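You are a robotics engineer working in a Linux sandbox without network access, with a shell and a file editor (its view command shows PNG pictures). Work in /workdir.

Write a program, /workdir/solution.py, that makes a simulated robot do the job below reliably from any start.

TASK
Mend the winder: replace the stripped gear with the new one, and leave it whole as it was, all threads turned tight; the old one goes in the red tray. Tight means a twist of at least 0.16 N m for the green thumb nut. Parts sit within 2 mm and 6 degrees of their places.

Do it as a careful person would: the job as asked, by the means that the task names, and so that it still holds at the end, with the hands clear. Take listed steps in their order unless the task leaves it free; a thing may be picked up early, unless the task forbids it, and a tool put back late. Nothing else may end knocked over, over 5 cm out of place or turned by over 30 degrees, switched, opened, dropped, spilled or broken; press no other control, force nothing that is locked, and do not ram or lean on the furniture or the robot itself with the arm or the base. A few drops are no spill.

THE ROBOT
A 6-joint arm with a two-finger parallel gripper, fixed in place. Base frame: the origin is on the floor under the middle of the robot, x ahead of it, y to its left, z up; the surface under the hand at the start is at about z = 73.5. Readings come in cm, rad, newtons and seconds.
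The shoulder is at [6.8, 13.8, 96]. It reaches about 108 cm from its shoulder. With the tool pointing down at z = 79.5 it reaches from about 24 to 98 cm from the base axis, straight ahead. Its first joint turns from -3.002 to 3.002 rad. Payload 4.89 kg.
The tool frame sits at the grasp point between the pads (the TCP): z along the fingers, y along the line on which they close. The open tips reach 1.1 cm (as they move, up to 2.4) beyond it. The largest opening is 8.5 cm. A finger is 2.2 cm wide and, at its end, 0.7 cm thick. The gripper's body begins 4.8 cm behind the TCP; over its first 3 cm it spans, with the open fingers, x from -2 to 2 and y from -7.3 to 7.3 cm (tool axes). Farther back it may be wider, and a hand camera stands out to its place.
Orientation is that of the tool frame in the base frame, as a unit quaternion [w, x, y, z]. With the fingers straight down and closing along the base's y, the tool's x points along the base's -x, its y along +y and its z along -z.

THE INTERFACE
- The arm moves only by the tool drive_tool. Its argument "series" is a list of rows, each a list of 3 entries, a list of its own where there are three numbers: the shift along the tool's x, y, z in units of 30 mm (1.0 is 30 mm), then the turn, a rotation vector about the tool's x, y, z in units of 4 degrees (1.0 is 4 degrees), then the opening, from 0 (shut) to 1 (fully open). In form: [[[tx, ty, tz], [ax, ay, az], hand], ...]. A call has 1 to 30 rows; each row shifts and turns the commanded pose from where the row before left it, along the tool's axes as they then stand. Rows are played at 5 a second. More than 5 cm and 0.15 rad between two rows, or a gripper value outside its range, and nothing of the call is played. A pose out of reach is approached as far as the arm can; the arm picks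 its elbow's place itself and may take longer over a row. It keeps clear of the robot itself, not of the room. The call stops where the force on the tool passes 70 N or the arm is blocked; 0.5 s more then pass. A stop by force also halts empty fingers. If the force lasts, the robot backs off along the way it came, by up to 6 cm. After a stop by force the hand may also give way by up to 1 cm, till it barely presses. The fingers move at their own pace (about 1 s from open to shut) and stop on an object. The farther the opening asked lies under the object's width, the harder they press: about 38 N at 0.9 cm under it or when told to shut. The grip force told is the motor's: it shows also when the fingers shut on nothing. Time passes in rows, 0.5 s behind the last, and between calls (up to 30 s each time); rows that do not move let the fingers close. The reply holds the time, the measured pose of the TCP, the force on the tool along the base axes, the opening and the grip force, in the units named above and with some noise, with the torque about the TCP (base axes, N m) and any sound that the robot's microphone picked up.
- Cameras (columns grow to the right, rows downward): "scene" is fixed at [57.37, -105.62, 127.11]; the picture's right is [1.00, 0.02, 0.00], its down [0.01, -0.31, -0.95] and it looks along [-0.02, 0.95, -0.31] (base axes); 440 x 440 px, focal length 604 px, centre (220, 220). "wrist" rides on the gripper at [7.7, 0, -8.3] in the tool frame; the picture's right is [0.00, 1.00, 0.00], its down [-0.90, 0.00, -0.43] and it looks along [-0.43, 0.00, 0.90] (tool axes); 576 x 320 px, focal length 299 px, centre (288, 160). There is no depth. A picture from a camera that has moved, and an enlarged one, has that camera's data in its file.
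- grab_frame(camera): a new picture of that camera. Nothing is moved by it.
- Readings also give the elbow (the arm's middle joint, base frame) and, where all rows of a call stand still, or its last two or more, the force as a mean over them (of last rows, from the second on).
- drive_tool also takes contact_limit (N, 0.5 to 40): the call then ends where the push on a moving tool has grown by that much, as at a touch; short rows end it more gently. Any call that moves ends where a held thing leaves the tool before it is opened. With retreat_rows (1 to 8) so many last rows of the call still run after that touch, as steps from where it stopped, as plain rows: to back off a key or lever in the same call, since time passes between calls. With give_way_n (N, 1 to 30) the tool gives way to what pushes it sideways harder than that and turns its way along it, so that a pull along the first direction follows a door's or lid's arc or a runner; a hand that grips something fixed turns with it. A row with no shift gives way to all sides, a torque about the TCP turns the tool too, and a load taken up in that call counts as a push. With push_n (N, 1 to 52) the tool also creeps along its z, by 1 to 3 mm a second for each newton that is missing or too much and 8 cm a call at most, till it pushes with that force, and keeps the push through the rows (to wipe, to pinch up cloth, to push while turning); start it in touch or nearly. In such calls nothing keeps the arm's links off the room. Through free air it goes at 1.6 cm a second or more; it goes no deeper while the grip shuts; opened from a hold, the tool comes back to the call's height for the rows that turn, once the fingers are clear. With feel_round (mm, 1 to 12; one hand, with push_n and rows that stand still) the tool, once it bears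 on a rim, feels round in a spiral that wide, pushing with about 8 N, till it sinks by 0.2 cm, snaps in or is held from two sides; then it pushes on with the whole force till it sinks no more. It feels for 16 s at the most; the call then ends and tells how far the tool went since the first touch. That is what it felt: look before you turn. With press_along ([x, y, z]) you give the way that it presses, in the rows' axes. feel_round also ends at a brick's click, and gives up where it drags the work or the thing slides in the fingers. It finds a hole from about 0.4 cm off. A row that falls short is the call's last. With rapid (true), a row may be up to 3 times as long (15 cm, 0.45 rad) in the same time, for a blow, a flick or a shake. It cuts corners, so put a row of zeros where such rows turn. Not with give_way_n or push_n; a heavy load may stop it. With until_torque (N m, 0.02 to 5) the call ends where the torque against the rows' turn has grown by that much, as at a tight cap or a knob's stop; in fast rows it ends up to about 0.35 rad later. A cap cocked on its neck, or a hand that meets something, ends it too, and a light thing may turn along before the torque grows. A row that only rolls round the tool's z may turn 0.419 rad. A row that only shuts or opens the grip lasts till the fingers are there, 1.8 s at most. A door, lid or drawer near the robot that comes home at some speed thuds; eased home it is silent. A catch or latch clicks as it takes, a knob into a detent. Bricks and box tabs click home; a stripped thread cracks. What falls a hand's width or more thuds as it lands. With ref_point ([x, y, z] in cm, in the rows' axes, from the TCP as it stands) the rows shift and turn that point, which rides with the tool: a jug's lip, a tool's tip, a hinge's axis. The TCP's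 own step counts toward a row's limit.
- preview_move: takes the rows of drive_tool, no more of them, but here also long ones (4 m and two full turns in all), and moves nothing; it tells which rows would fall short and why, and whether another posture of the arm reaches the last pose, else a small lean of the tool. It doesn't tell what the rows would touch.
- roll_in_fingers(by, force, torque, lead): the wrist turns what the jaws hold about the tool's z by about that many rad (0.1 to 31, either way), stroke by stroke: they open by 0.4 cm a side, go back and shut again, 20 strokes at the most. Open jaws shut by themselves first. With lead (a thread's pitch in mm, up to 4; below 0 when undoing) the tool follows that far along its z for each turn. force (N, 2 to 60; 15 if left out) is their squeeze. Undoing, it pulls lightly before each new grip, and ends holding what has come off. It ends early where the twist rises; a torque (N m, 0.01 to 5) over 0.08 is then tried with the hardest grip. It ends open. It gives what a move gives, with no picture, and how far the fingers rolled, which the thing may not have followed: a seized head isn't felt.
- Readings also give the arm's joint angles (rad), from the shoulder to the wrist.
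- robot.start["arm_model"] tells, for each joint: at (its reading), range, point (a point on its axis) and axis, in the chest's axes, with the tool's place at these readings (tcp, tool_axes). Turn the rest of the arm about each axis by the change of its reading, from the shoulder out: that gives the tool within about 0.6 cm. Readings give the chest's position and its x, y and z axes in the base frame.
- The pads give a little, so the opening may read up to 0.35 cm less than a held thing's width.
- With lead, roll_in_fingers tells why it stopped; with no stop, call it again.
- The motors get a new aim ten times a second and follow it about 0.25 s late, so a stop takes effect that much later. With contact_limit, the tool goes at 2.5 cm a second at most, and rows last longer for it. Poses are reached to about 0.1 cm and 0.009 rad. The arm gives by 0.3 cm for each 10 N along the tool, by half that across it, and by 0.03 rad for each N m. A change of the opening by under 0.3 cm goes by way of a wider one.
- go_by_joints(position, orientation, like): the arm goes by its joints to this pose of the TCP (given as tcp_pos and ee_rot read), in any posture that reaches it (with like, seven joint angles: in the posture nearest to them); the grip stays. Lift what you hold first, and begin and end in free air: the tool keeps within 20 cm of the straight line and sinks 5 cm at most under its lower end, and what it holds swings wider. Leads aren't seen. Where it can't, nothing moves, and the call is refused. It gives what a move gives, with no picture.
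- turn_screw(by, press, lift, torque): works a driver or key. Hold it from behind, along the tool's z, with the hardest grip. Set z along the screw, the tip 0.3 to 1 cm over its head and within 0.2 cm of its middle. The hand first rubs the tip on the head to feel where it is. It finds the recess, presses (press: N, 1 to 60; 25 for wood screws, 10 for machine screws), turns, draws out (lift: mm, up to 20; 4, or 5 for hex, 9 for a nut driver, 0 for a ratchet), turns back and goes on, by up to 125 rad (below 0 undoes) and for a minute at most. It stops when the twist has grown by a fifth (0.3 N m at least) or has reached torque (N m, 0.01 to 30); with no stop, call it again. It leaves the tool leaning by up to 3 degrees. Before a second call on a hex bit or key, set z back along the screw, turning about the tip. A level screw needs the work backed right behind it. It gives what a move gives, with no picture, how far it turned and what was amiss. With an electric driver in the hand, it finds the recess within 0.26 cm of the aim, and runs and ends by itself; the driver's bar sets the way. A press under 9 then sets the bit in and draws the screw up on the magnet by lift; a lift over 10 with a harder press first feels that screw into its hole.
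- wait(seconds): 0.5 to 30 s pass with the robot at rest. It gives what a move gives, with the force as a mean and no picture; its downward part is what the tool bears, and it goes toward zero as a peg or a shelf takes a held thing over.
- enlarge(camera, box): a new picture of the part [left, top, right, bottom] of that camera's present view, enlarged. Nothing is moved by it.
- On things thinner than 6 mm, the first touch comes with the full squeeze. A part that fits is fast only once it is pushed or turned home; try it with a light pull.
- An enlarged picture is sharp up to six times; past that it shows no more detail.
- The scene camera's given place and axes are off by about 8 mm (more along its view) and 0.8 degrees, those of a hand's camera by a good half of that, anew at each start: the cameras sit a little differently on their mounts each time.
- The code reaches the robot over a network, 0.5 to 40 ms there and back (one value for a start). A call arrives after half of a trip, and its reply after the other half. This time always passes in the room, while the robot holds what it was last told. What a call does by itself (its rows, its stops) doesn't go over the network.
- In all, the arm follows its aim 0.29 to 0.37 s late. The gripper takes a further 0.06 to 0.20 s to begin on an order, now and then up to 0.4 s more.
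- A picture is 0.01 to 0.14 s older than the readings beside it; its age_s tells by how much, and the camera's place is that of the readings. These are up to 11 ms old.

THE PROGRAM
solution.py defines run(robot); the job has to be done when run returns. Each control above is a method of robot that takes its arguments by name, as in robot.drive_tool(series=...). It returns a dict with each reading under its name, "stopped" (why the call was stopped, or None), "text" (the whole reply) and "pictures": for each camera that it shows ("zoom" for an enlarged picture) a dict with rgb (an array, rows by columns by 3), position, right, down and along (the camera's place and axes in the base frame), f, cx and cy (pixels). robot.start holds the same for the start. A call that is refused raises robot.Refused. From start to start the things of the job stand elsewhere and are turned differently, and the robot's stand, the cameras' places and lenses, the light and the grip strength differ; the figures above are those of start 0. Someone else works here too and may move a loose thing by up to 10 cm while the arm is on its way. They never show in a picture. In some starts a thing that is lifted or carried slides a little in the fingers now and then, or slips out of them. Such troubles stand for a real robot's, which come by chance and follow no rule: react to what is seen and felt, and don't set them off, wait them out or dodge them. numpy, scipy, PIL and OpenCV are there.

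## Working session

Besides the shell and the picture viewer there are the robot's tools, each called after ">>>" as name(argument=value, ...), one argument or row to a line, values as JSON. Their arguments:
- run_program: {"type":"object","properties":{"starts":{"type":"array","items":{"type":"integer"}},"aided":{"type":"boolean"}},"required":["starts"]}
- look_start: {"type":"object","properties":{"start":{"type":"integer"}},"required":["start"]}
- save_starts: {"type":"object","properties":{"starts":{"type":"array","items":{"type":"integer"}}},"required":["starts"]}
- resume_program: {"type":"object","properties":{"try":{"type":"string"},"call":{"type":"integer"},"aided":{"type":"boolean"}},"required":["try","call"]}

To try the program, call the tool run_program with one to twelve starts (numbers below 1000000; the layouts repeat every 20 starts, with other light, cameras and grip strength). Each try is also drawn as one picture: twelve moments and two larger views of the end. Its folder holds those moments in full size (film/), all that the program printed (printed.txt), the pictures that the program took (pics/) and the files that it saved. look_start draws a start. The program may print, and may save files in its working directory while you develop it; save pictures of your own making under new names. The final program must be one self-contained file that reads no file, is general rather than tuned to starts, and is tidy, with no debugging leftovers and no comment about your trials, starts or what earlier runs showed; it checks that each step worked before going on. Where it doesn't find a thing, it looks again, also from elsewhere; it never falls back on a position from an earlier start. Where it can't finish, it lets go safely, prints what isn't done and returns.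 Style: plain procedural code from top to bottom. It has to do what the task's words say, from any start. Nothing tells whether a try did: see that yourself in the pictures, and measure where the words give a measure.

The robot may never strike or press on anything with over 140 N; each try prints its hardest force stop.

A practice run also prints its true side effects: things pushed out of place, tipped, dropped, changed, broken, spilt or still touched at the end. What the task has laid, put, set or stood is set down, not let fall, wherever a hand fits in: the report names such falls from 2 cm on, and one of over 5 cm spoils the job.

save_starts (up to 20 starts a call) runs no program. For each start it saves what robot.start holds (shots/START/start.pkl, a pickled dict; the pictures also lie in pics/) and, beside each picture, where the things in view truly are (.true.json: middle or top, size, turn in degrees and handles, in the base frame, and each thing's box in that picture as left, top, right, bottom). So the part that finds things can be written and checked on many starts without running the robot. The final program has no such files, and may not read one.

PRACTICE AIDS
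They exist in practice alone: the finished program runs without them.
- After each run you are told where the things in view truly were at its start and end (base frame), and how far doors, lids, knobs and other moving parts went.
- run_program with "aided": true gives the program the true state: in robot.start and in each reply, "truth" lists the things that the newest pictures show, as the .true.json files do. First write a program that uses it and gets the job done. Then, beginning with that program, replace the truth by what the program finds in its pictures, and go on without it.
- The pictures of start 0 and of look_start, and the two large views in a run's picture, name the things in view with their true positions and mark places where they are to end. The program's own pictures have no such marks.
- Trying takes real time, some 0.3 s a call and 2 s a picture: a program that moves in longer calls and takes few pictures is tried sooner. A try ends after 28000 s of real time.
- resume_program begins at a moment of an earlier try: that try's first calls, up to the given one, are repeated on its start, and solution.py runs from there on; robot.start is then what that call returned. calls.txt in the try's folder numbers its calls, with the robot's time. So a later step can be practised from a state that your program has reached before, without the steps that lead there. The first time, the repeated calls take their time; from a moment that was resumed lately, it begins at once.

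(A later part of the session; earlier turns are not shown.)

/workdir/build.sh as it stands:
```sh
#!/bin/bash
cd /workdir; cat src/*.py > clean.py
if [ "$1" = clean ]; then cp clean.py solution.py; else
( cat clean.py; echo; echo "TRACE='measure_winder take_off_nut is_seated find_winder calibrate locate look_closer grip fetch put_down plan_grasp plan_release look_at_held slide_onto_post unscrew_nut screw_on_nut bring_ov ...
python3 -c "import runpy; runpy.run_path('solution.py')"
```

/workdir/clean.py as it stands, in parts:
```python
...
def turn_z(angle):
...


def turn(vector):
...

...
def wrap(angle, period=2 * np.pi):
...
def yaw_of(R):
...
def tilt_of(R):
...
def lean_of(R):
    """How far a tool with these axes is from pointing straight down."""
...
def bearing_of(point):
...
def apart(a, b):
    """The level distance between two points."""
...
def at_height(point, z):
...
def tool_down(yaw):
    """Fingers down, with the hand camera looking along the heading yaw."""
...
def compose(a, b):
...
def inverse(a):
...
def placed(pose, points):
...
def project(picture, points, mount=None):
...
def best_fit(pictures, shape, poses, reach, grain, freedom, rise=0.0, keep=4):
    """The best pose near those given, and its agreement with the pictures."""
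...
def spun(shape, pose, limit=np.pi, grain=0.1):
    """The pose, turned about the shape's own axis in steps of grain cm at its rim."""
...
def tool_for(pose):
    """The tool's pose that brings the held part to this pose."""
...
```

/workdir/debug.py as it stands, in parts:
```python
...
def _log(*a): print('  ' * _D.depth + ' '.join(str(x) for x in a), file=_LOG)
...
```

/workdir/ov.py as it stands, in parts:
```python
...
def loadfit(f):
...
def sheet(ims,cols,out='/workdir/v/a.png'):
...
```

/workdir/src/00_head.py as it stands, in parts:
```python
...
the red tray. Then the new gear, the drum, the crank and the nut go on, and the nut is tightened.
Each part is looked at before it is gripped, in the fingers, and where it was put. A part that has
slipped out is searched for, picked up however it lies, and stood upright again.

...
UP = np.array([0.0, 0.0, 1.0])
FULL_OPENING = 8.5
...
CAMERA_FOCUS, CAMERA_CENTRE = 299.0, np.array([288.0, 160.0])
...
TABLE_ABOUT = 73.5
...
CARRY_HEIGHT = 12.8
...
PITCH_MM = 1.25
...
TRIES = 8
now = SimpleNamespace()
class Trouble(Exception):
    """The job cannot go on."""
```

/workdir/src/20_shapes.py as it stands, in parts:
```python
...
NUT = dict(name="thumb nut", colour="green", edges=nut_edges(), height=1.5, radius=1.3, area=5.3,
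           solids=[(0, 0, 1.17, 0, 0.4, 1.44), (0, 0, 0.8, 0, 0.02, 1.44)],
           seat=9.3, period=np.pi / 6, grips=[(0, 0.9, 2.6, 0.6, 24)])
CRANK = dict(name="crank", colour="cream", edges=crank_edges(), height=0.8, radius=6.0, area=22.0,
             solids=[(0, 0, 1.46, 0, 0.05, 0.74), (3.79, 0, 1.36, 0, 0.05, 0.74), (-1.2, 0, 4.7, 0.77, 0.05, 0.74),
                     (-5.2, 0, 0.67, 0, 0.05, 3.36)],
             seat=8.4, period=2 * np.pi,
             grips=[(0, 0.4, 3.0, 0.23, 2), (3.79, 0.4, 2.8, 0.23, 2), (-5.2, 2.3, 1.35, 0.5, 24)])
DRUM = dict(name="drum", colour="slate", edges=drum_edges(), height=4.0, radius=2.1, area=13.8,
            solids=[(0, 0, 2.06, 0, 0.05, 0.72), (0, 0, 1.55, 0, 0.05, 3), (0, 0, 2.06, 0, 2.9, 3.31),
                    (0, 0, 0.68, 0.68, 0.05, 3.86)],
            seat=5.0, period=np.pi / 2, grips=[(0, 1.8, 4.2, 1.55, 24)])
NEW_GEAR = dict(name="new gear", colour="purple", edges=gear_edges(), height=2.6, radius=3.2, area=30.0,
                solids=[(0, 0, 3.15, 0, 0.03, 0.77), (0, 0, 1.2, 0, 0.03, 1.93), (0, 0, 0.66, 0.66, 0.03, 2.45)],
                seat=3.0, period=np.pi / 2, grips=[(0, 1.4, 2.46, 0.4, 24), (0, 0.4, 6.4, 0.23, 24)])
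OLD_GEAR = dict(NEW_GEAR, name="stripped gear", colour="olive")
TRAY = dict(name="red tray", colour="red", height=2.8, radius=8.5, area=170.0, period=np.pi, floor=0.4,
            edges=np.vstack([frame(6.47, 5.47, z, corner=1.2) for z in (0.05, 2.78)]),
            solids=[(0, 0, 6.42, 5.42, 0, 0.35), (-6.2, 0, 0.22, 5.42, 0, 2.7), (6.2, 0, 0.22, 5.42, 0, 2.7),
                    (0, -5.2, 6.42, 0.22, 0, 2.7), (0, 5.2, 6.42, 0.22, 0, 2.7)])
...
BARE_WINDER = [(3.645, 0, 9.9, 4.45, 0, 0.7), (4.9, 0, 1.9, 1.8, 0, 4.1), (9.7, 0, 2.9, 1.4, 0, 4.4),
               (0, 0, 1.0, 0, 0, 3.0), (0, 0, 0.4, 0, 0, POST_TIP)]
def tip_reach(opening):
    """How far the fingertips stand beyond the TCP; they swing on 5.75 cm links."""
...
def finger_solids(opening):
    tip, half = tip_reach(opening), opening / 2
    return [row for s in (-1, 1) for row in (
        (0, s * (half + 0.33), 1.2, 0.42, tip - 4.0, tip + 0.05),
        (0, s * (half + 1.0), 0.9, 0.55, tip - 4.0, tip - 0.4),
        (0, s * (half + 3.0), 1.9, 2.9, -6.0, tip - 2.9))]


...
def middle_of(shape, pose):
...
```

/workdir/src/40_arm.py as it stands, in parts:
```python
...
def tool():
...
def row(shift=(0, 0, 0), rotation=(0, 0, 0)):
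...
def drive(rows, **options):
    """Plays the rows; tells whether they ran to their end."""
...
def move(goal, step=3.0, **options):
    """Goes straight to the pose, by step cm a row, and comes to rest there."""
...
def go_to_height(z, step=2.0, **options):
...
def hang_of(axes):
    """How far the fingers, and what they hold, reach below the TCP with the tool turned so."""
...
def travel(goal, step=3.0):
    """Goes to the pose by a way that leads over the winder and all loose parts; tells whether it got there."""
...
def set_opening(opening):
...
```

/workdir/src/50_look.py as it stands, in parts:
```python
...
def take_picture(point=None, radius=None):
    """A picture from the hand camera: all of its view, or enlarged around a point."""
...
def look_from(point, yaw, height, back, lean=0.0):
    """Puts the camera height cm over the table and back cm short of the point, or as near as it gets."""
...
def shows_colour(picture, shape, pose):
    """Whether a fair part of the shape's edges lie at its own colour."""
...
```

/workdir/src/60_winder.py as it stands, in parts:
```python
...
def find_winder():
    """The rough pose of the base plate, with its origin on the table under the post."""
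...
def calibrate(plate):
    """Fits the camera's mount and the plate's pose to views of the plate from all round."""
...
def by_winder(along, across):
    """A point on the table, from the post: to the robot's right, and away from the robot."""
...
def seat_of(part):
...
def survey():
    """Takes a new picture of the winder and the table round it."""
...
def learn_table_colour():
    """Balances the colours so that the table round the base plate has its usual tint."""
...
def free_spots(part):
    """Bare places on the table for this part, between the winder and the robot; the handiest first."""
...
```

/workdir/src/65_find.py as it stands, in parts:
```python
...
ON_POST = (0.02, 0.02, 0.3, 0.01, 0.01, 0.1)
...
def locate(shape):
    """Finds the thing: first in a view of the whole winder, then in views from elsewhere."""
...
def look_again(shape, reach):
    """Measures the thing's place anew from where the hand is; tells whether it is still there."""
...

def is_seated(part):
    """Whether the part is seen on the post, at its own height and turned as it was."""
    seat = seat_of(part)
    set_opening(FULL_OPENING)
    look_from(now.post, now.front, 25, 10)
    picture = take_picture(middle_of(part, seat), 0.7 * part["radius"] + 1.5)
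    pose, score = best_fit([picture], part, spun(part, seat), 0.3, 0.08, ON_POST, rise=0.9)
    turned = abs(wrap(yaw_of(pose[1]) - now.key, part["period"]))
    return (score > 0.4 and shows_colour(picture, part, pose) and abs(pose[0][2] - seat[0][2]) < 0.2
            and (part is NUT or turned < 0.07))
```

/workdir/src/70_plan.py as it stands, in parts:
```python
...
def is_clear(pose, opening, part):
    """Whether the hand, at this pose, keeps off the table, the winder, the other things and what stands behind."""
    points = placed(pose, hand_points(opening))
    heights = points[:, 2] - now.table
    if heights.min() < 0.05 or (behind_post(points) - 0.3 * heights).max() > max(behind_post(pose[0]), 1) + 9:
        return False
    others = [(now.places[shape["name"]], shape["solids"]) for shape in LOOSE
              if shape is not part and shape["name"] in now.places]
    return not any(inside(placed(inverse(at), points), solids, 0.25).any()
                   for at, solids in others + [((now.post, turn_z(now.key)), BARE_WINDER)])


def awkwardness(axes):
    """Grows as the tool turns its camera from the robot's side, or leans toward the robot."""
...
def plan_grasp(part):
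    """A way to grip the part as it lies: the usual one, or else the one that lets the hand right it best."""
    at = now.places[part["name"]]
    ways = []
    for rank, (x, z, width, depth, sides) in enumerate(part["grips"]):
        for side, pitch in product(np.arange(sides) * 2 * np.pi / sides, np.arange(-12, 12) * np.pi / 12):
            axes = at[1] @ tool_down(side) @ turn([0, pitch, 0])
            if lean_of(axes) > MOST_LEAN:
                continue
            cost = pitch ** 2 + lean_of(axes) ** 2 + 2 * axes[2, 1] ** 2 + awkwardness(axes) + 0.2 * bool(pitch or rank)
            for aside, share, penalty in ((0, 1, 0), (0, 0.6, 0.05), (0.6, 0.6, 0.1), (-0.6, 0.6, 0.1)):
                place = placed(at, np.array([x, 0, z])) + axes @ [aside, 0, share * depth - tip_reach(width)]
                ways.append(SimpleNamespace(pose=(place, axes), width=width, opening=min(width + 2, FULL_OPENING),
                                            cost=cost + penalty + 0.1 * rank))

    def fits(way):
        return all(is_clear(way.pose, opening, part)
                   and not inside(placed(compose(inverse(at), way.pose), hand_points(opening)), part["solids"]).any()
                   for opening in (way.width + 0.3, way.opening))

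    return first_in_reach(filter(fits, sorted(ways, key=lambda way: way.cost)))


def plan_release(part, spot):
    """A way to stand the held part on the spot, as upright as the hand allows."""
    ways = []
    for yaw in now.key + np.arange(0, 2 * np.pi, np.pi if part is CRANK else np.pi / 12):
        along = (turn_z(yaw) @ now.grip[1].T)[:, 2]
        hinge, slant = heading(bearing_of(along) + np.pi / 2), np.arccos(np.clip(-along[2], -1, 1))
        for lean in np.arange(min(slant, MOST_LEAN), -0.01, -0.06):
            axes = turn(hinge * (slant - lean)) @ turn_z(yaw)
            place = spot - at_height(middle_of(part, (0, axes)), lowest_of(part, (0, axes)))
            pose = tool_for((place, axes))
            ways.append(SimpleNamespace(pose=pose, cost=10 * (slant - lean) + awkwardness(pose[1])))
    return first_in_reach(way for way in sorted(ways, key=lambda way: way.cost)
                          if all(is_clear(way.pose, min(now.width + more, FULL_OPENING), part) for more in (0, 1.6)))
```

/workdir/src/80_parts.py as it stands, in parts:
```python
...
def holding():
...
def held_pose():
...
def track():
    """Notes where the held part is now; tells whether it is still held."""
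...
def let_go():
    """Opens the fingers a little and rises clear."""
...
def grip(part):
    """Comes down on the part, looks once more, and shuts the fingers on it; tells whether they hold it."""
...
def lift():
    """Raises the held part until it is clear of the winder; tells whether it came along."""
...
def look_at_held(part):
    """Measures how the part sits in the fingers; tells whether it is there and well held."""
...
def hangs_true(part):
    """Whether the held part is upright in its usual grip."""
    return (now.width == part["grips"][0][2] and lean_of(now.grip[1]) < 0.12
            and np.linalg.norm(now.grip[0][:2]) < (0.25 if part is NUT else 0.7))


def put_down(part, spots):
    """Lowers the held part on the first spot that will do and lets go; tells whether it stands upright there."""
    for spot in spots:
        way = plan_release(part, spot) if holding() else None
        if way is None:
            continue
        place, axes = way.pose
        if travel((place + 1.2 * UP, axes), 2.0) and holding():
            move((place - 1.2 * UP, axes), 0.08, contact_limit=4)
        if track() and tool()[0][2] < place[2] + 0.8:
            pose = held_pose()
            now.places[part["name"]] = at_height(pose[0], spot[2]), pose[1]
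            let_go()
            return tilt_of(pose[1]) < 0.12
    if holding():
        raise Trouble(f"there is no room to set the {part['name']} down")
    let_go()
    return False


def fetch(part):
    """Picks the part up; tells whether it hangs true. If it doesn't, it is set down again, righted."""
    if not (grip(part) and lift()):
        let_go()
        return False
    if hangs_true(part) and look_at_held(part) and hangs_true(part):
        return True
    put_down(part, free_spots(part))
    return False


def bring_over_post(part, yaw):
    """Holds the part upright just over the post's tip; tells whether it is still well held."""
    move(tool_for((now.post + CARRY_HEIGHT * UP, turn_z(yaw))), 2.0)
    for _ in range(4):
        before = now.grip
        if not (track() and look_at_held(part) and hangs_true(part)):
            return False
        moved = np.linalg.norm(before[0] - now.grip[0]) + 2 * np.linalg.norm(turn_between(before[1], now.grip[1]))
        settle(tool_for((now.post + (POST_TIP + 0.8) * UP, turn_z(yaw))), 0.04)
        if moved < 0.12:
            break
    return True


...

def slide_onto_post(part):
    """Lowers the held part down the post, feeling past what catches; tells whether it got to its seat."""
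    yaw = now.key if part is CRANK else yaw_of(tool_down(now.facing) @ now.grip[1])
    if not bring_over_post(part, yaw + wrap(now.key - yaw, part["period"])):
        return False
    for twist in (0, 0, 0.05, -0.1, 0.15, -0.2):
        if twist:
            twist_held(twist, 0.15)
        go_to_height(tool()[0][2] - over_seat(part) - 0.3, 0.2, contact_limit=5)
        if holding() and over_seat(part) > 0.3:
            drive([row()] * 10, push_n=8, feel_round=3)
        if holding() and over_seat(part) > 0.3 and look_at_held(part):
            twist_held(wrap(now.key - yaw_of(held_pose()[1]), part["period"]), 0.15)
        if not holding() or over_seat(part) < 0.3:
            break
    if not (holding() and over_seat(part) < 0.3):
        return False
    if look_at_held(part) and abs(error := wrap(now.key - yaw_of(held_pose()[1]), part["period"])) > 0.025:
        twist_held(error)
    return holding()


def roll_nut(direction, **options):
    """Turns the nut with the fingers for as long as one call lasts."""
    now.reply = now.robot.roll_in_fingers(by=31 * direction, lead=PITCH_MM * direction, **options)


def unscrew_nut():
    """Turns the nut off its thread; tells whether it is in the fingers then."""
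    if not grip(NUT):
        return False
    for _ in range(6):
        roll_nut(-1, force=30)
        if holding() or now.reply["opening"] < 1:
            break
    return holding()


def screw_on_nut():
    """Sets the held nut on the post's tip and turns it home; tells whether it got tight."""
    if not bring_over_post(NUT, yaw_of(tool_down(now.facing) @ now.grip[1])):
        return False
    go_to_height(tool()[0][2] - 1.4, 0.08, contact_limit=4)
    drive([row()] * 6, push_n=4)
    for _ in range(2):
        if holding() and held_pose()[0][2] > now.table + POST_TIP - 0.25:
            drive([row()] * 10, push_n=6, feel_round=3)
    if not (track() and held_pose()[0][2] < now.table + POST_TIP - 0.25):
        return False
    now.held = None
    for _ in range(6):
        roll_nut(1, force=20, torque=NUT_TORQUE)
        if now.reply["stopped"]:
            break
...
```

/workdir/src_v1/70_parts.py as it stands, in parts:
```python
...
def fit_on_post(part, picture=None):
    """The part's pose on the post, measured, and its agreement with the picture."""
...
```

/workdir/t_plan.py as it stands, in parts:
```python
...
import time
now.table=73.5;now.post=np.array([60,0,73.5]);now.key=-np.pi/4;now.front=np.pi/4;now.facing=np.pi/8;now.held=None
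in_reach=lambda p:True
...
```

```bash
cd /workdir && cat > t_fing.py <<'E'
exec(open('/workdir/ov.py').read().split("if __name__")[0])
import json,glob
def fs(opening):
    tip, half = tip_reach(opening), opening / 2
    return [row for s in (-1, 1) for row in (
        (0, s * (half + 0.33), 1.2, 0.42, tip - 4.0, tip + 0.05),
        (0, s * (half + 1.0), 0.9, 0.55, tip - 4.0, tip - 0.4),
        (0, s * (half + 1.8), 1.9, 1.7, -6.0, tip - 2.9),
        (0, s * 4.4, 1.9, 2.9, -9.0, -3.3))]
ims=[]
for f in sorted(glob.glob('runs/011_start0/fit0*.pkl'))[14:]:
    d=loadfit(f);p=d['pictures'][0]
    if p['opening']>8 and len(ims)>0: continue
    im=p['rgb'].copy()
    for x,y,hx,hy,b,t in fs(p['opening']):
        c=np.array(list(product((x-hx,x+hx),(y-hy,y+hy),(b,t))));px=project(p,placed(p['tool'],c)).astype(np.int32)
        cv2.polylines(im,[cv2.convexHull(px)],True,(255,255,0),1)
    ims.append(im)
ims=ims[:8]
from PIL import Image
p=dict(tool=(np.zeros(3),np.eye(3)),f=299,centre=CAMERA_CENTRE)
im=np.array(Image.open('runs/011_start0/pics/035_wrist.png').convert('RGB'))
for x,y,hx,hy,b,t in fs(8.5):
    c=np.array(list(product((x-hx,x+hx),(y-hy,y+hy),(b,t))));px=project(p,c).astype(np.int32)
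    cv2.polylines(im,[cv2.convexHull(px)],True,(255,255,0),1)
sheet(ims+[im],3)
E
python3 t_fing.py
```

```text
(no output)
```

View /workdir/v/a.png

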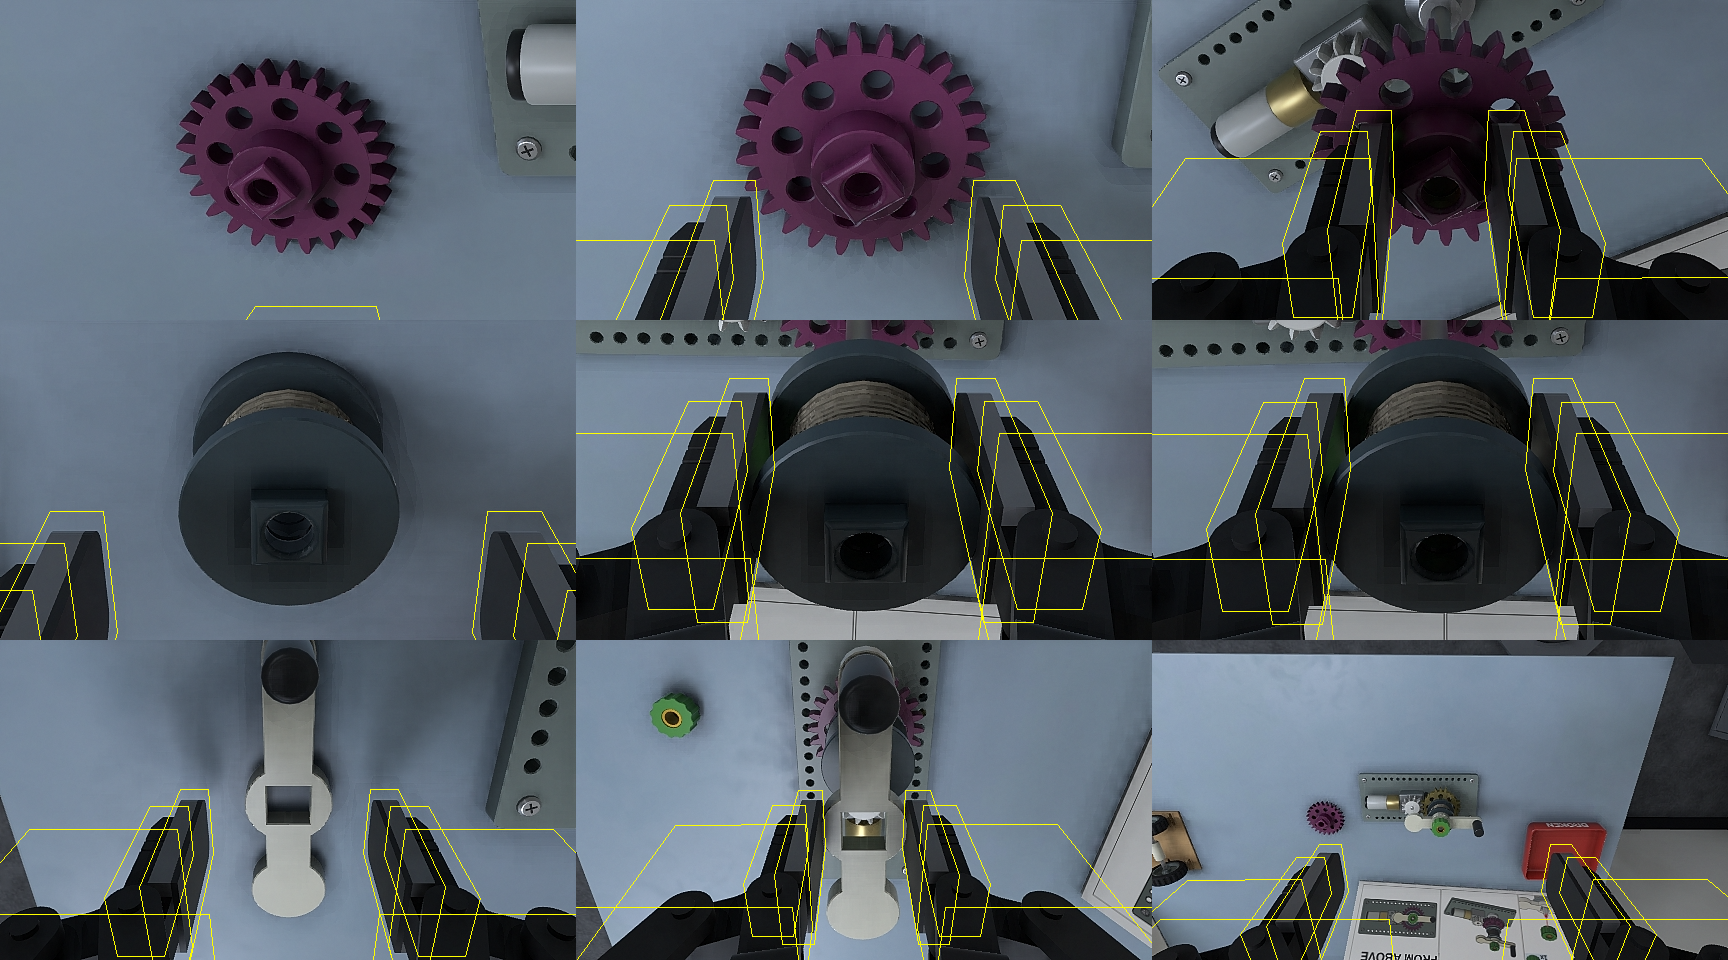

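```bash
cd /workdir && python3 - <<'E'
s=open('/workdir/src/20_shapes.py').read()
s=s.replace("        (0, s * (half + 3.0), 1.9, 2.9, -6.0, tip - 2.9))]","        (0, s * (half + 1.8), 1.9, 1.7, -6.0, tip - 3.6),\n        (0, s * 4.4, 1.9, 2.9, -9.0, -3.3))]")
open('/workdir/src/20_shapes.py','w').write(s)
s=open('/workdir/src/70_plan.py').read()
s=s.replace("""            for aside, share, penalty in ((0, 1, 0), (0, 0.6, 0.05), (0.6, 0.6, 0.1), (-0.6, 0.6, 0.1)):
""","""            for aside, share in product((0, 0.6, -0.6), (1, 0.6, 0.1)):
""").replace("cost=cost + penalty + 0.1 * rank))","cost=cost + 0.1 * rank + 0.2 * abs(aside) + 0.25 * (1 - share) ** 2))")
s=s.replace("""            pose = tool_for((place, axes))
            ways.append(SimpleNamespace(pose=pose, cost=10 * (slant - lean) + awkwardness(pose[1])))
""","""            for gap in (0, 0.4, 0.8):
                pose = tool_for((place + gap * UP, axes))
                ways.append(SimpleNamespace(pose=pose, cost=10 * (slant - lean) + 2 * gap + awkwardness(pose[1])))
""")
open('/workdir/src/70_plan.py','w').write(s)
E
./build.sh && python3 t_plan.py | awk 'NR<5 || NR%2==1 || /crank/'
```

```text
thumb nut tilt 0 w 2.6 cost 0.00 lean 0 yaw 30 slant 0 [0.    0.    2.701] True | release lean 0 yaw 30 tilt 0 0.1s
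crank tilt 0 w 3.0 cost 0.04 lean 0 yaw -45 slant 0 [0.    0.    2.541] True | release lean 0 yaw -45 tilt 0 0.1s
drum tilt 0 w 4.2 cost 0.00 lean 0 yaw 30 slant 0 [0.    0.    2.487] True | release lean 0 yaw 30 tilt 0 0.1s
stripped gear tilt 0 w 2.46 cost 0.00 lean 0 yaw 30 slant 0 [0.   0.   3.41] True | release lean 0 yaw 30 tilt 0 0.1s
thumb nut tilt 0 w 2.6 cost 0.00 lean 0 yaw 17 slant 0 [0.    0.    2.701] True | release lean 0 yaw 15 tilt 0 0.1s
thumb nut tilt 90 w 2.6 cost 1.52 lean 45 yaw 107 slant 45 [-0.636  0.     2.677] False | release lean 45 yaw 120 tilt 0 0.2s
thumb nut tilt 180 w 2.6 cost 6.69 lean 45 yaw 17 slant 135 [-0.036  0.     1.704] False | release lean 52 yaw -75 tilt 83 0.9s
drum tilt 0 w 4.2 cost 0.00 lean 0 yaw 17 slant 0 [0.    0.    2.487] True | release lean 0 yaw 15 tilt 0 0.1s
drum tilt 15 w 4.2 cost 0.11 lean 15 yaw 107 slant 0 [-0.    -0.     2.487] True | release lean 0 yaw 30 tilt 0 0.1s
drum tilt 90 w 4.2 cost 1.48 lean 45 yaw 107 slant 45 [-1.273  0.     1.96 ] False | release lean 45 yaw 120 tilt 0 0.2s
drum tilt 157 w 4.2 cost 5.05 lean 37 yaw 107 slant 120 [-1.559 -0.    -0.213] False | release lean 52 yaw 120 tilt 68 0.1s
drum tilt 180 w 4.2 cost 6.37 lean 45 yaw 17 slant 135 [-1.273  0.    -0.586] False | release lean 52 yaw -75 tilt 83 0.1s
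new gear tilt 0 w 2.46 cost 0.00 lean 0 yaw 17 slant 0 [0.   0.   3.41] True | release lean 0 yaw 15 tilt 0 0.1s
new gear tilt 10 w 2.46 cost 0.07 lean 10 yaw 92 slant 0 [0.   0.   3.41] True | release lean 0 yaw 30 tilt 0 0.1s
new gear tilt 35 w 2.46 cost 0.42 lean 35 yaw 107 slant 0 [ 0.   -0.    3.41] True | release lean 0 yaw 30 tilt 0 0.1s
new gear tilt 145 w 6.4 cost 4.19 lean 40 yaw 107 slant 105 [-0.386  0.     1.469] False | release lean 52 yaw 120 tilt 53 0.2s
crank tilt 0 w 3.0 cost 0.00 lean 0 yaw 17 slant 0 [0.    0.    2.541] True | release lean 0 yaw -45 tilt 0 0.1s
crank tilt 0 w 3.0 cost 0.05 lean 0 yaw -65 slant 0 [0.    0.    2.541] True | release lean 0 yaw -45 tilt 0 0.1s
crank tilt 10 w 3.0 cost 0.05 lean 10 yaw 17 slant 0 [0.    0.    2.541] True | release lean 0 yaw -45 tilt 0 0.1s
crank tilt 10 w 3.0 cost 0.08 lean 10 yaw -65 slant 0 [0.    0.    2.541] True | release lean 0 yaw -45 tilt 0 0.1s
crank tilt 15 w 3.0 cost 0.41 lean 15 yaw 17 slant 0 [0.    0.    2.748] True | release lean 0 yaw -45 tilt 0 0.1s
crank tilt 15 w 1.35 cost 0.47 lean 0 yaw 25 slant 15 [0.595 5.2   4.17 ] False | release lean 15 yaw 45 tilt 0 0.1s
crank tilt 90 w 1.35 cost 1.68 lean 45 yaw 107 slant 45 [-1.626 -5.2    3.575] False | release lean 45 yaw 45 tilt 0 0.1s
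crank tilt 90 w 1.35 cost 1.71 lean 45 yaw 25 slant 45 [1.626 5.2   3.575] False | release lean 45 yaw 45 tilt 0 0.1s
crank tilt 103 w 1.35 cost 2.31 lean 43 yaw 107 slant 60 [-1.992 -5.2    3.549] False | release lean 52 yaw -135 tilt 8 0.1s
crank tilt 103 w 1.35 cost 2.33 lean 43 yaw 25 slant 60 [1.992 5.2   3.549] False | release lean 52 yaw 45 tilt 8 0.1s
crank tilt 164 w 3.0 cost 5.25 lean 44 yaw 17 slant 120 [0.346 0.    1.941] False | release lean 52 yaw -45 tilt 68 0.1s
crank tilt 164 w 2.8 cost 5.44 lean 44 yaw -65 slant 120 [ 2.149  0.    -1.325] False | release lean 52 yaw 135 tilt 68 0.1s
crank tilt 164 w 3.0 cost 5.18 lean 44 yaw 17 slant 120 [-0.346  0.     1.941] False | release lean 52 yaw 135 tilt 68 0.1s
crank tilt 164 w 3.0 cost 5.22 lean 44 yaw -65 slant 120 [0.346 0.    1.941] False | release lean 52 yaw -45 tilt 68 0.1s
thumb nut tilt 0 w 2.6 cost 0.01 lean 0 yaw 45 slant 0 [0.    0.    2.701] True | release lean 0 yaw 30 tilt 0 0.1s
new gear tilt 0 w 2.46 cost 0.00 lean 0 yaw 30 slant 0 [0.   0.   3.41] True | release lean 0 yaw 30 tilt 0 0.1s
crank tilt 0 w 1.35 cost 0.40 lean 0 yaw 15 slant 0 [-2.6   -4.503  4.249] False | release lean 0 yaw 15 tilt 0 0.1s
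```

```bash
cd /workdir && python3 - <<'E'
s=open('/workdir/src/80_parts.py').read()
a=s.index('def fetch');b=s.index('def bring_over_post')
s=s[:a]+'''def roll_nut(direction, **options):
    """Turns the nut with the fingers for as long as one call lasts."""
    now.reply = now.robot.roll_in_fingers(by=31 * direction, lead=PITCH_MM * direction, **options)


def unscrew_nut():
    """Turns the gripped nut off its thread; tells whether it is in the fingers then."""
    for _ in range(6):
        roll_nut(-1, force=30)
        if holding() or now.reply["opening"] < 1:
            break
    return holding()


def pick(part):
    """Grips the part where it was last seen and lifts it; tells whether that worked."""
    on_thread = part is NUT and apart(now.places[part["name"]][0], now.post) < 0.4
    if grip(part) and (not on_thread or unscrew_nut()) and lift():
        if hangs_true(part):
            look_at_held(part)
        return True
    let_go()
    return False


'''+s[b:]
a=s.index('def roll_nut',s.index('def slide_onto_post'));b=s.index('def screw_on_nut')
s=s[:a]+s[b:]
s=s.replace('''    return (now.width == part["grips"][0][2] and lean_of(now.grip[1]) < 0.12
            and np.linalg.norm(now.grip[0][:2]) < (0.25 if part is NUT else 0.7))
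''','''    _, z, width, depth, _ = part["grips"][0]
    place, axes = now.grip
    return (now.width == width and lean_of(axes) < 0.12 and place[2] < tip_reach(width) + z - depth + 0.35
            and np.linalg.norm(place[:2]) < (0.25 if part is NUT else 0.5))
''')
s=s.replace("            return tilt_of(pose[1]) < 0.12\n","            return tilt_of(pose[1]) < 0.12 and look_again(part, 1.0)\n")
open('/workdir/src/80_parts.py','w').write(s)
s=open('/workdir/src/70_plan.py').read()
s=s.replace("[((now.post, turn_z(now.key)), BARE_WINDER)]","[(now.plate, BARE_WINDER)]").replace("for yaw in now.key + np.arange","for yaw in yaw_of(now.plate[1]) + np.arange")
open('/workdir/src/70_plan.py','w').write(s)
s=open('/workdir/src/65_find.py').read()
a=s.index('def is_seated')
s=s[:a]+'''def fit_on_post(part):
    """The part's pose about its seat, as seen from near by; None if it is not there."""
    seat = seat_of(part)
    set_opening(FULL_OPENING)
    look_from(now.post, now.front, 25, 10)
    picture = take_picture(middle_of(part, seat), 0.7 * part["radius"] + 1.5)
    pose, score = best_fit([picture], part, spun(part, seat), 0.0, 0.08, ON_POST, rise=1.0)
    return pose if score > 0.4 and shows_colour(picture, part, pose) else None


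def is_seated(part):
    """Whether the part is seen on the post, at its own height and turned as it was."""
    pose = fit_on_post(part)
    return (pose is not None and abs(pose[0][2] - seat_of(part)[0][2]) < 0.2
            and (part is NUT or abs(wrap(yaw_of(pose[1]) - now.key, part["period"])) < 0.07))


'''
open('/workdir/src/65_find.py','w').write(s)
s=open('/workdir/src/00_head.py').read()
s=s.replace("""Each part is looked at before it is gripped, in the fingers, and where it was put. A part that has
slipped out is searched for, picked up however it lies, and stood upright again.""","""A loose part is looked at just before it is gripped, in the fingers, and where it was put. One that
has slipped out is searched for, picked up however it lies, and stood upright again.""")
open('/workdir/src/00_head.py','w').write(s)
E
cat > src/90_run.py <<'E'
# ---------------------------------------------------------------- the job

def measure_winder():
    """Finds the winder, calibrates the camera on it, and notes how its crank stands."""
    plate = find_winder()
    bearing = bearing_of(plate[0])
    now.front = bearing + wrap(yaw_of(plate[1]) + np.pi / 2 - bearing, np.pi)
    now.facing = (now.front + bearing) / 2
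    now.plate = calibrate(plate)
    now.post, now.table, now.key = now.plate[0], now.plate[0][2], yaw_of(now.plate[1])
    survey()
    learn_table_colour()
    crank = fit_on_post(CRANK)
    if crank is not None:
        now.key = yaw_of(crank[1])
    now.places = {part["name"]: seat_of(part) for part in (OLD_GEAR, DRUM, CRANK, NUT)}


def take_off(part):
    """Takes the part off the post and stands it on the table."""
    survey()
    for _ in range(TRIES):
        if pick(part) and put_down(part, free_spots(part)):
            return
        locate(part)
    raise Trouble(f"the {part['name']} could not be set aside")


def tray_is_there(part):
    """Carries the part over the tray; tells whether the tray is still under it."""
    place = at_height(now.places[TRAY["name"]][0], now.table + CARRY_HEIGHT)
    travel((place + hang_of(tool()[1]) * UP, tool_down(now.facing)), 2.0)
    return track() and look_again(TRAY, 1.5)


def put_in_tray(part):
    for _ in range(TRIES):
        locate(TRAY)
        if pick(part):
            if not (hangs_true(part) and tray_is_there(part)):
                put_down(part, free_spots(part))
            elif put_down(part, [at_height(now.places[TRAY["name"]][0], now.table + TRAY["floor"])]):
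                return
        locate(part)
    raise Trouble(f"the {part['name']} could not be laid in the tray")


def put_on(part):
    """Fetches the part and seats it on the post."""
    for _ in range(TRIES):
        locate(part)
        if not pick(part):
            continue
        if hangs_true(part) and (screw_on_nut() if part is NUT else slide_onto_post(part)):
            now.places[part["name"]] = seat_of(part)
            let_go()
            if is_seated(part):
                return
        elif holding() and lift():
            put_down(part, free_spots(part))
        else:
            let_go()
    raise Trouble(f"the {part['name']} did not go on")


def keep_in_tray(part):
    """Makes sure that the part still lies in the tray."""
    tray = locate(TRAY)
    if (abs(compose(inverse(tray), locate(part))[0]) > [4.5, 3.5, 1.2]).any():
        put_in_tray(part)


def give_up():
    """Lowers what is held until it rests, lets go and rises clear."""
    if holding():
        go_to_height(now.table, 0.3, contact_limit=4)
    let_go()


def run(robot):
    now.__dict__.update(robot=robot, reply=robot.start, hand=1.0, held=None, width=0.0, mount=np.zeros(6),
                        balance=np.ones(3), table=TABLE_ABOUT, places={})
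    steps = [("find the winder", measure_winder, ())]
    steps += [(f"take off the {part['name']}", take_off, (part,)) for part in (NUT, CRANK, DRUM)]
    steps += [("lay the stripped gear in the red tray", put_in_tray, (OLD_GEAR,))]
    steps += [(f"put on the {part['name']}", put_on, (part,)) for part in (NEW_GEAR, DRUM, CRANK)]
    steps += [("screw the thumb nut tight", put_on, (NUT,)), ("check the red tray", keep_in_tray, (OLD_GEAR,))]
    for k, (_, step, arguments) in enumerate(steps):
        try:
            step(*arguments)
        except (Trouble, robot.Refused) as reason:
            print(f"Stopped: {reason}. Not done: {'; '.join(words for words, _, _ in steps[k:])}.")
            give_up()
            return
    print("The winder is mended and the stripped gear lies in the red tray.")
E
sed -i "s/ fetch put_down/ pick tray_is_there keep_in_tray put_down/" build.sh
cat x/base.py > x/drop.py; cat >> x/drop.py <<'E'
# deliberate drops over the winder
_rng = None; _todo = {}
def _drop(part):
    u, v = _rng.uniform(-4, 11), _rng.uniform(-5.5, 2)
    if abs(u) < 2.5 and abs(v) < 2.5 and _rng.random() < 0.6: v = -3.5
    place, axes = tool()
    p = by_winder(u, v)
    move((at_height(p, place[2] + 0.5), turn(np.r_[_rng.normal(0, 0.08, 2), 0]) @ axes), 2.0)
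    _log('*** DROP', part['name'], 'at u %.1f v %.1f' % (u, v)); track()
    h = now.hand; set_opening(now.width + 1.0); now.hand = h; drive([row()]); drive([row()] * 6)
_pick = pick
def pick(part):
    global _rng
    if _rng is None:
        _rng = np.random.default_rng(int(abs(now.mount).sum() * 1e6))
        for name, visits in (('thumb nut', 2), ('crank', 2), ('drum', 2), ('stripped gear', 1), ('new gear', 1)):
            _todo[name] = int(_rng.integers(visits))
    ok = _pick(part)
    if ok and hangs_true(part) and (now.step == 'on' or apart(held_pose()[0], now.post) < 1):
        if _todo[part['name']] == (1 if now.step == 'on' and part is not NEW_GEAR else 0):
            _todo[part['name']] = -1; _drop(part)
    return ok
def _step(name, tag):
    f = globals()[name]
    def g(*a): now.step = tag; return f(*a)
    globals()[name] = g
_step('take_off', 'off'); _step('put_in_tray', 'off'); _step('put_on', 'on')
E
./build.sh; sed -i 's/now.key=-np.pi\/4;/now.key=-np.pi\/4;now.plate=(now.post,turn_z(now.key));/' t_plan.py; python3 t_plan.py | head -5
```

```text
thumb nut tilt 0 w 2.6 cost 0.00 lean 0 yaw 30 slant 0 [0.    0.    2.701] True | release lean 0 yaw 30 tilt 0 0.1s
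crank tilt 0 w 3.0 cost 0.04 lean 0 yaw -45 slant 0 [0.    0.    2.541] True | release lean 0 yaw -45 tilt 0 0.1s
drum tilt 0 w 4.2 cost 0.00 lean 0 yaw 30 slant 0 [0.    0.    2.487] True | release lean 0 yaw 30 tilt 0 0.1s
stripped gear tilt 0 w 2.46 cost 0.00 lean 0 yaw 30 slant 0 [0.   0.   3.41] True | release lean 0 yaw 30 tilt 0 0.2s
thumb nut tilt 0 w 2.6 cost 0.00 lean 0 yaw 17 slant 0 [0.    0.    2.701] True | release lean 0 yaw 30 tilt 0 0.1s
```

>>> run_program(
  starts=[8,11,16,17,18,19],
  aided=true,
)

```text
start 8: the program ran to its end; ended at 1333 s after 434 calls; force stops 0; side effects: none; picture: runs/016_start8/film.png
truly, at the start (base frame, cm): new gear middle [99.4, -29.1, 74.8], turned 117.0 degrees; string drum middle [70.6, -4.4, 80.5], turned -45.0 degrees; hand crank middle [70.3, -4.1, 83.6], turned -45.0 degrees; green thumb nut middle [70.6, -4.4, 83.5], turned -45.0 degrees; stripped gear middle [70.6, -4.4, 77.8], turned -45.0 degrees; red tray top [62.1, 18.2, 73.9], turned -45.0 degrees
truly, at the end (base frame, cm): new gear middle [70.6, -4.4, 77.8], turned 134.0 degrees; string drum middle [70.6, -4.4, 80.5], turned -46.0 degrees; hand crank middle [70.2, -4.1, 83.6], turned -45.0 degrees; green thumb nut middle [70.6, -4.4, 83.5], turned -25.0 degrees; stripped gear middle [62.4, 18.4, 75.2], turned -45.0 degrees; red tray top [62.1, 18.2, 73.9], turned -45.0 degrees; red tray middle [62.1, 18.2, 74.9], turned -45.0 degrees; winder leaflet middle [95.1, 12.7, 86.8], turned -50.0 degrees
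The winder is mended and the stripped gear lies in the red tray.
mount [0.58 0.52 0.55] [0.54 0.04 0.13] post [70.59 -4.37 73.54] real s 3337

start 11: the program ran to its end; ended at 1168 s after 380 calls; force stops 0; side effects: none; picture: runs/016_start11/film.png
truly, at the start (base frame, cm): new gear middle [86.4, -24.0, 74.8], turned -70.0 degrees; string drum middle [67.0, -7.9, 80.5], turned -45.0 degrees; hand crank middle [66.8, -7.6, 83.6], turned -45.0 degrees; green thumb nut middle [67.0, -7.9, 83.5], turned -45.0 degrees; stripped gear middle [67.0, -7.9, 77.8], turned -45.0 degrees; red tray top [58.5, 14.7, 73.9], turned -45.0 degrees; red tray middle [58.5, 14.7, 74.9], turned -45.0 degrees; winder leaflet middle [89.1, 10.2, 86.8], turned -43.0 degrees
truly, at the end (base frame, cm): new gear middle [67.0, -7.9, 77.8], turned -46.0 degrees; string drum middle [67.0, -7.9, 80.5], turned -45.0 degrees; hand crank middle [66.7, -7.5, 83.6], turned -45.0 degrees; green thumb nut middle [67.0, -7.9, 83.5], turned -33.0 degrees; stripped gear middle [58.7, 14.9, 75.2], turned -45.0 degrees; red tray top [58.5, 14.7, 73.9], turned -45.0 degrees; red tray middle [58.5, 14.7, 74.9], turned -45.0 degrees; winder leaflet middle [91.3, 11.9, 86.8], turned -48.0 degrees
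The winder is mended and the stripped gear lies in the red tray.
mount [ 0.03 -0.04 -0.04] [-0.12 -0.11  0.37] post [67.07 -7.89 73.55] real s 1868

start 16: the program ran to its end; ended at 486 s after 150 calls; force stops 0; side effects: none; picture: runs/016_start16/film.png
truly, at the start (base frame, cm): new gear middle [89.2, -27.2, 74.8], turned -16.0 degrees; string drum middle [74.1, -7.9, 80.5], turned -45.0 degrees; hand crank middle [73.8, -7.6, 83.6], turned -45.0 degrees; green thumb nut middle [74.1, -7.9, 83.5], turned -45.0 degrees; stripped gear middle [74.1, -7.9, 77.8], turned -45.0 degrees; red tray top [65.6, 14.7, 73.9], turned -45.0 degrees
truly, at the end (base frame, cm): new gear middle [89.2, -27.2, 74.8], turned -16.0 degrees; string drum middle [58.3, -15.4, 75.5], turned -30.0 degrees; hand crank middle [56.9, -5.6, 75.2], turned -45.0 degrees; green thumb nut middle [66.0, -16.1, 74.2], turned -45.0 degrees; stripped gear middle [74.1, -7.9, 77.8], turned -45.0 degrees; red tray top [65.6, 14.7, 73.9], turned -45.0 degrees; red tray middle [65.6, 14.7, 74.9], turned -45.0 degrees; winder leaflet middle [97.8, -3.4, 86.8], turned -44.0 degrees
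Stopped: there is no room to set the drum down. Not done: take off the drum; lay the stripped gear in the red tray; put on the new gear; put on the drum; put on the crank; screw the thumb nut tight; check the red tray.
mount [ 0.11  0.29 -0.41] [ 0.05 -0.06  0.03] post [74.09 -7.95 73.52] real s 530

start 17: the program ran to its end; ended at 968 s after 335 calls; force stops 0; side effects: none; picture: runs/016_start17/film.png
truly, at the start (base frame, cm): new gear middle [85.5, -16.5, 74.8], turned -8.0 degrees; string drum middle [63.5, 9.8, 80.5], turned -45.0 degrees; hand crank middle [63.2, 10.0, 83.6], turned -45.0 degrees; green thumb nut middle [63.5, 9.8, 83.5], turned -45.0 degrees; stripped gear middle [63.5, 9.8, 77.8], turned -45.0 degrees; red tray top [55.0, 32.4, 73.9], turned -45.0 degrees; red tray middle [55.0, 32.4, 74.9], turned -45.0 degrees
truly, at the end (base frame, cm): new gear middle [63.5, 9.7, 77.8], turned -45.0 degrees; string drum middle [63.5, 9.8, 80.5], turned -45.0 degrees; hand crank middle [63.3, 10.0, 83.6], turned -45.0 degrees; green thumb nut middle [63.5, 9.8, 83.5], turned -45.0 degrees; stripped gear middle [55.0, 32.7, 75.2], turned -45.0 degrees; red tray top [55.0, 32.4, 73.9], turned -45.0 degrees; red tray middle [55.0, 32.4, 74.9], turned -45.0 degrees; winder leaflet middle [88.7, 23.2, 86.8], turned -42.0 degrees
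The winder is mended and the stripped gear lies in the red tray.
mount [-0.18 -0.07 -0.28] [-0.59 -0.02  0.34] post [63.51  9.73 73.53] real s 1127

start 18: the program ran to its end; ended at 1075 s after 366 calls; force stops 0; side effects: none; picture: runs/016_start18/film.png
truly, at the start (base frame, cm): new gear middle [78.2, -4.0, 74.8], turned -73.0 degrees; string drum middle [60.0, -0.8, 80.5], turned -45.0 degrees; hand crank middle [59.7, -0.6, 83.6], turned -45.0 degrees; green thumb nut middle [60.0, -0.8, 83.5], turned -45.0 degrees; stripped gear middle [60.0, -0.8, 77.8], turned -45.0 degrees; red tray top [51.5, 21.8, 73.9], turned -45.0 degrees; red tray middle [51.5, 21.8, 74.9], turned -45.0 degrees; winder leaflet middle [77.4, 22.2, 86.8], turned -46.0 degrees
truly, at the end (base frame, cm): new gear middle [60.0, -0.9, 77.8], turned -45.0 degrees; string drum middle [59.9, -0.8, 80.5], turned -45.0 degrees; hand crank middle [59.7, -0.5, 83.6], turned -45.0 degrees; green thumb nut middle [60.0, -0.8, 83.5], turned -22.0 degrees; stripped gear middle [51.5, 22.0, 75.2], turned -45.0 degrees; red tray top [51.5, 21.8, 73.9], turned -45.0 degrees; red tray middle [51.5, 21.8, 74.9], turned -45.0 degrees; winder leaflet middle [77.4, 22.2, 86.8], turned -46.0 degrees
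The winder is mended and the stripped gear lies in the red tray.
mount [-0.31 -0.19 -0.28] [-0.1   0.32 -0.17] post [59.94 -0.87 73.59] real s 1681

start 19: the program ran to its end; ended at 956 s after 336 calls; force stops 0; side effects: none; picture: runs/016_start19/film.png
truly, at the start (base frame, cm): new gear middle [89.6, -31.5, 74.8], turned 1.0 degrees; string drum middle [67.0, -0.8, 80.5], turned -45.0 degrees; hand crank middle [66.8, -0.6, 83.6], turned -45.0 degrees; green thumb nut middle [67.0, -0.8, 83.5], turned -45.0 degrees; stripped gear middle [67.0, -0.8, 77.8], turned -45.0 degrees; red tray top [58.5, 21.8, 73.9], turned -45.0 degrees
truly, at the end (base frame, cm): new gear middle [67.0, -0.9, 77.8], turned 45.0 degrees; string drum middle [67.0, -0.9, 80.5], turned -45.0 degrees; hand crank middle [66.7, -0.6, 83.6], turned -45.0 degrees; green thumb nut middle [67.0, -0.8, 83.5], turned -24.0 degrees; stripped gear middle [58.7, 22.0, 75.2], turned -45.0 degrees; red tray top [58.5, 21.8, 73.9], turned -45.0 degrees; red tray middle [58.5, 21.8, 74.9], turned -45.0 degrees; winder leaflet middle [91.0, 4.8, 86.8], turned -38.0 degrees
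The winder is mended and the stripped gear lies in the red tray.
mount [-0.59 -0.06  1.05] [-0.29 -0.21 -0.2 ] post [67.01 -0.83 73.54] real s 1039
```

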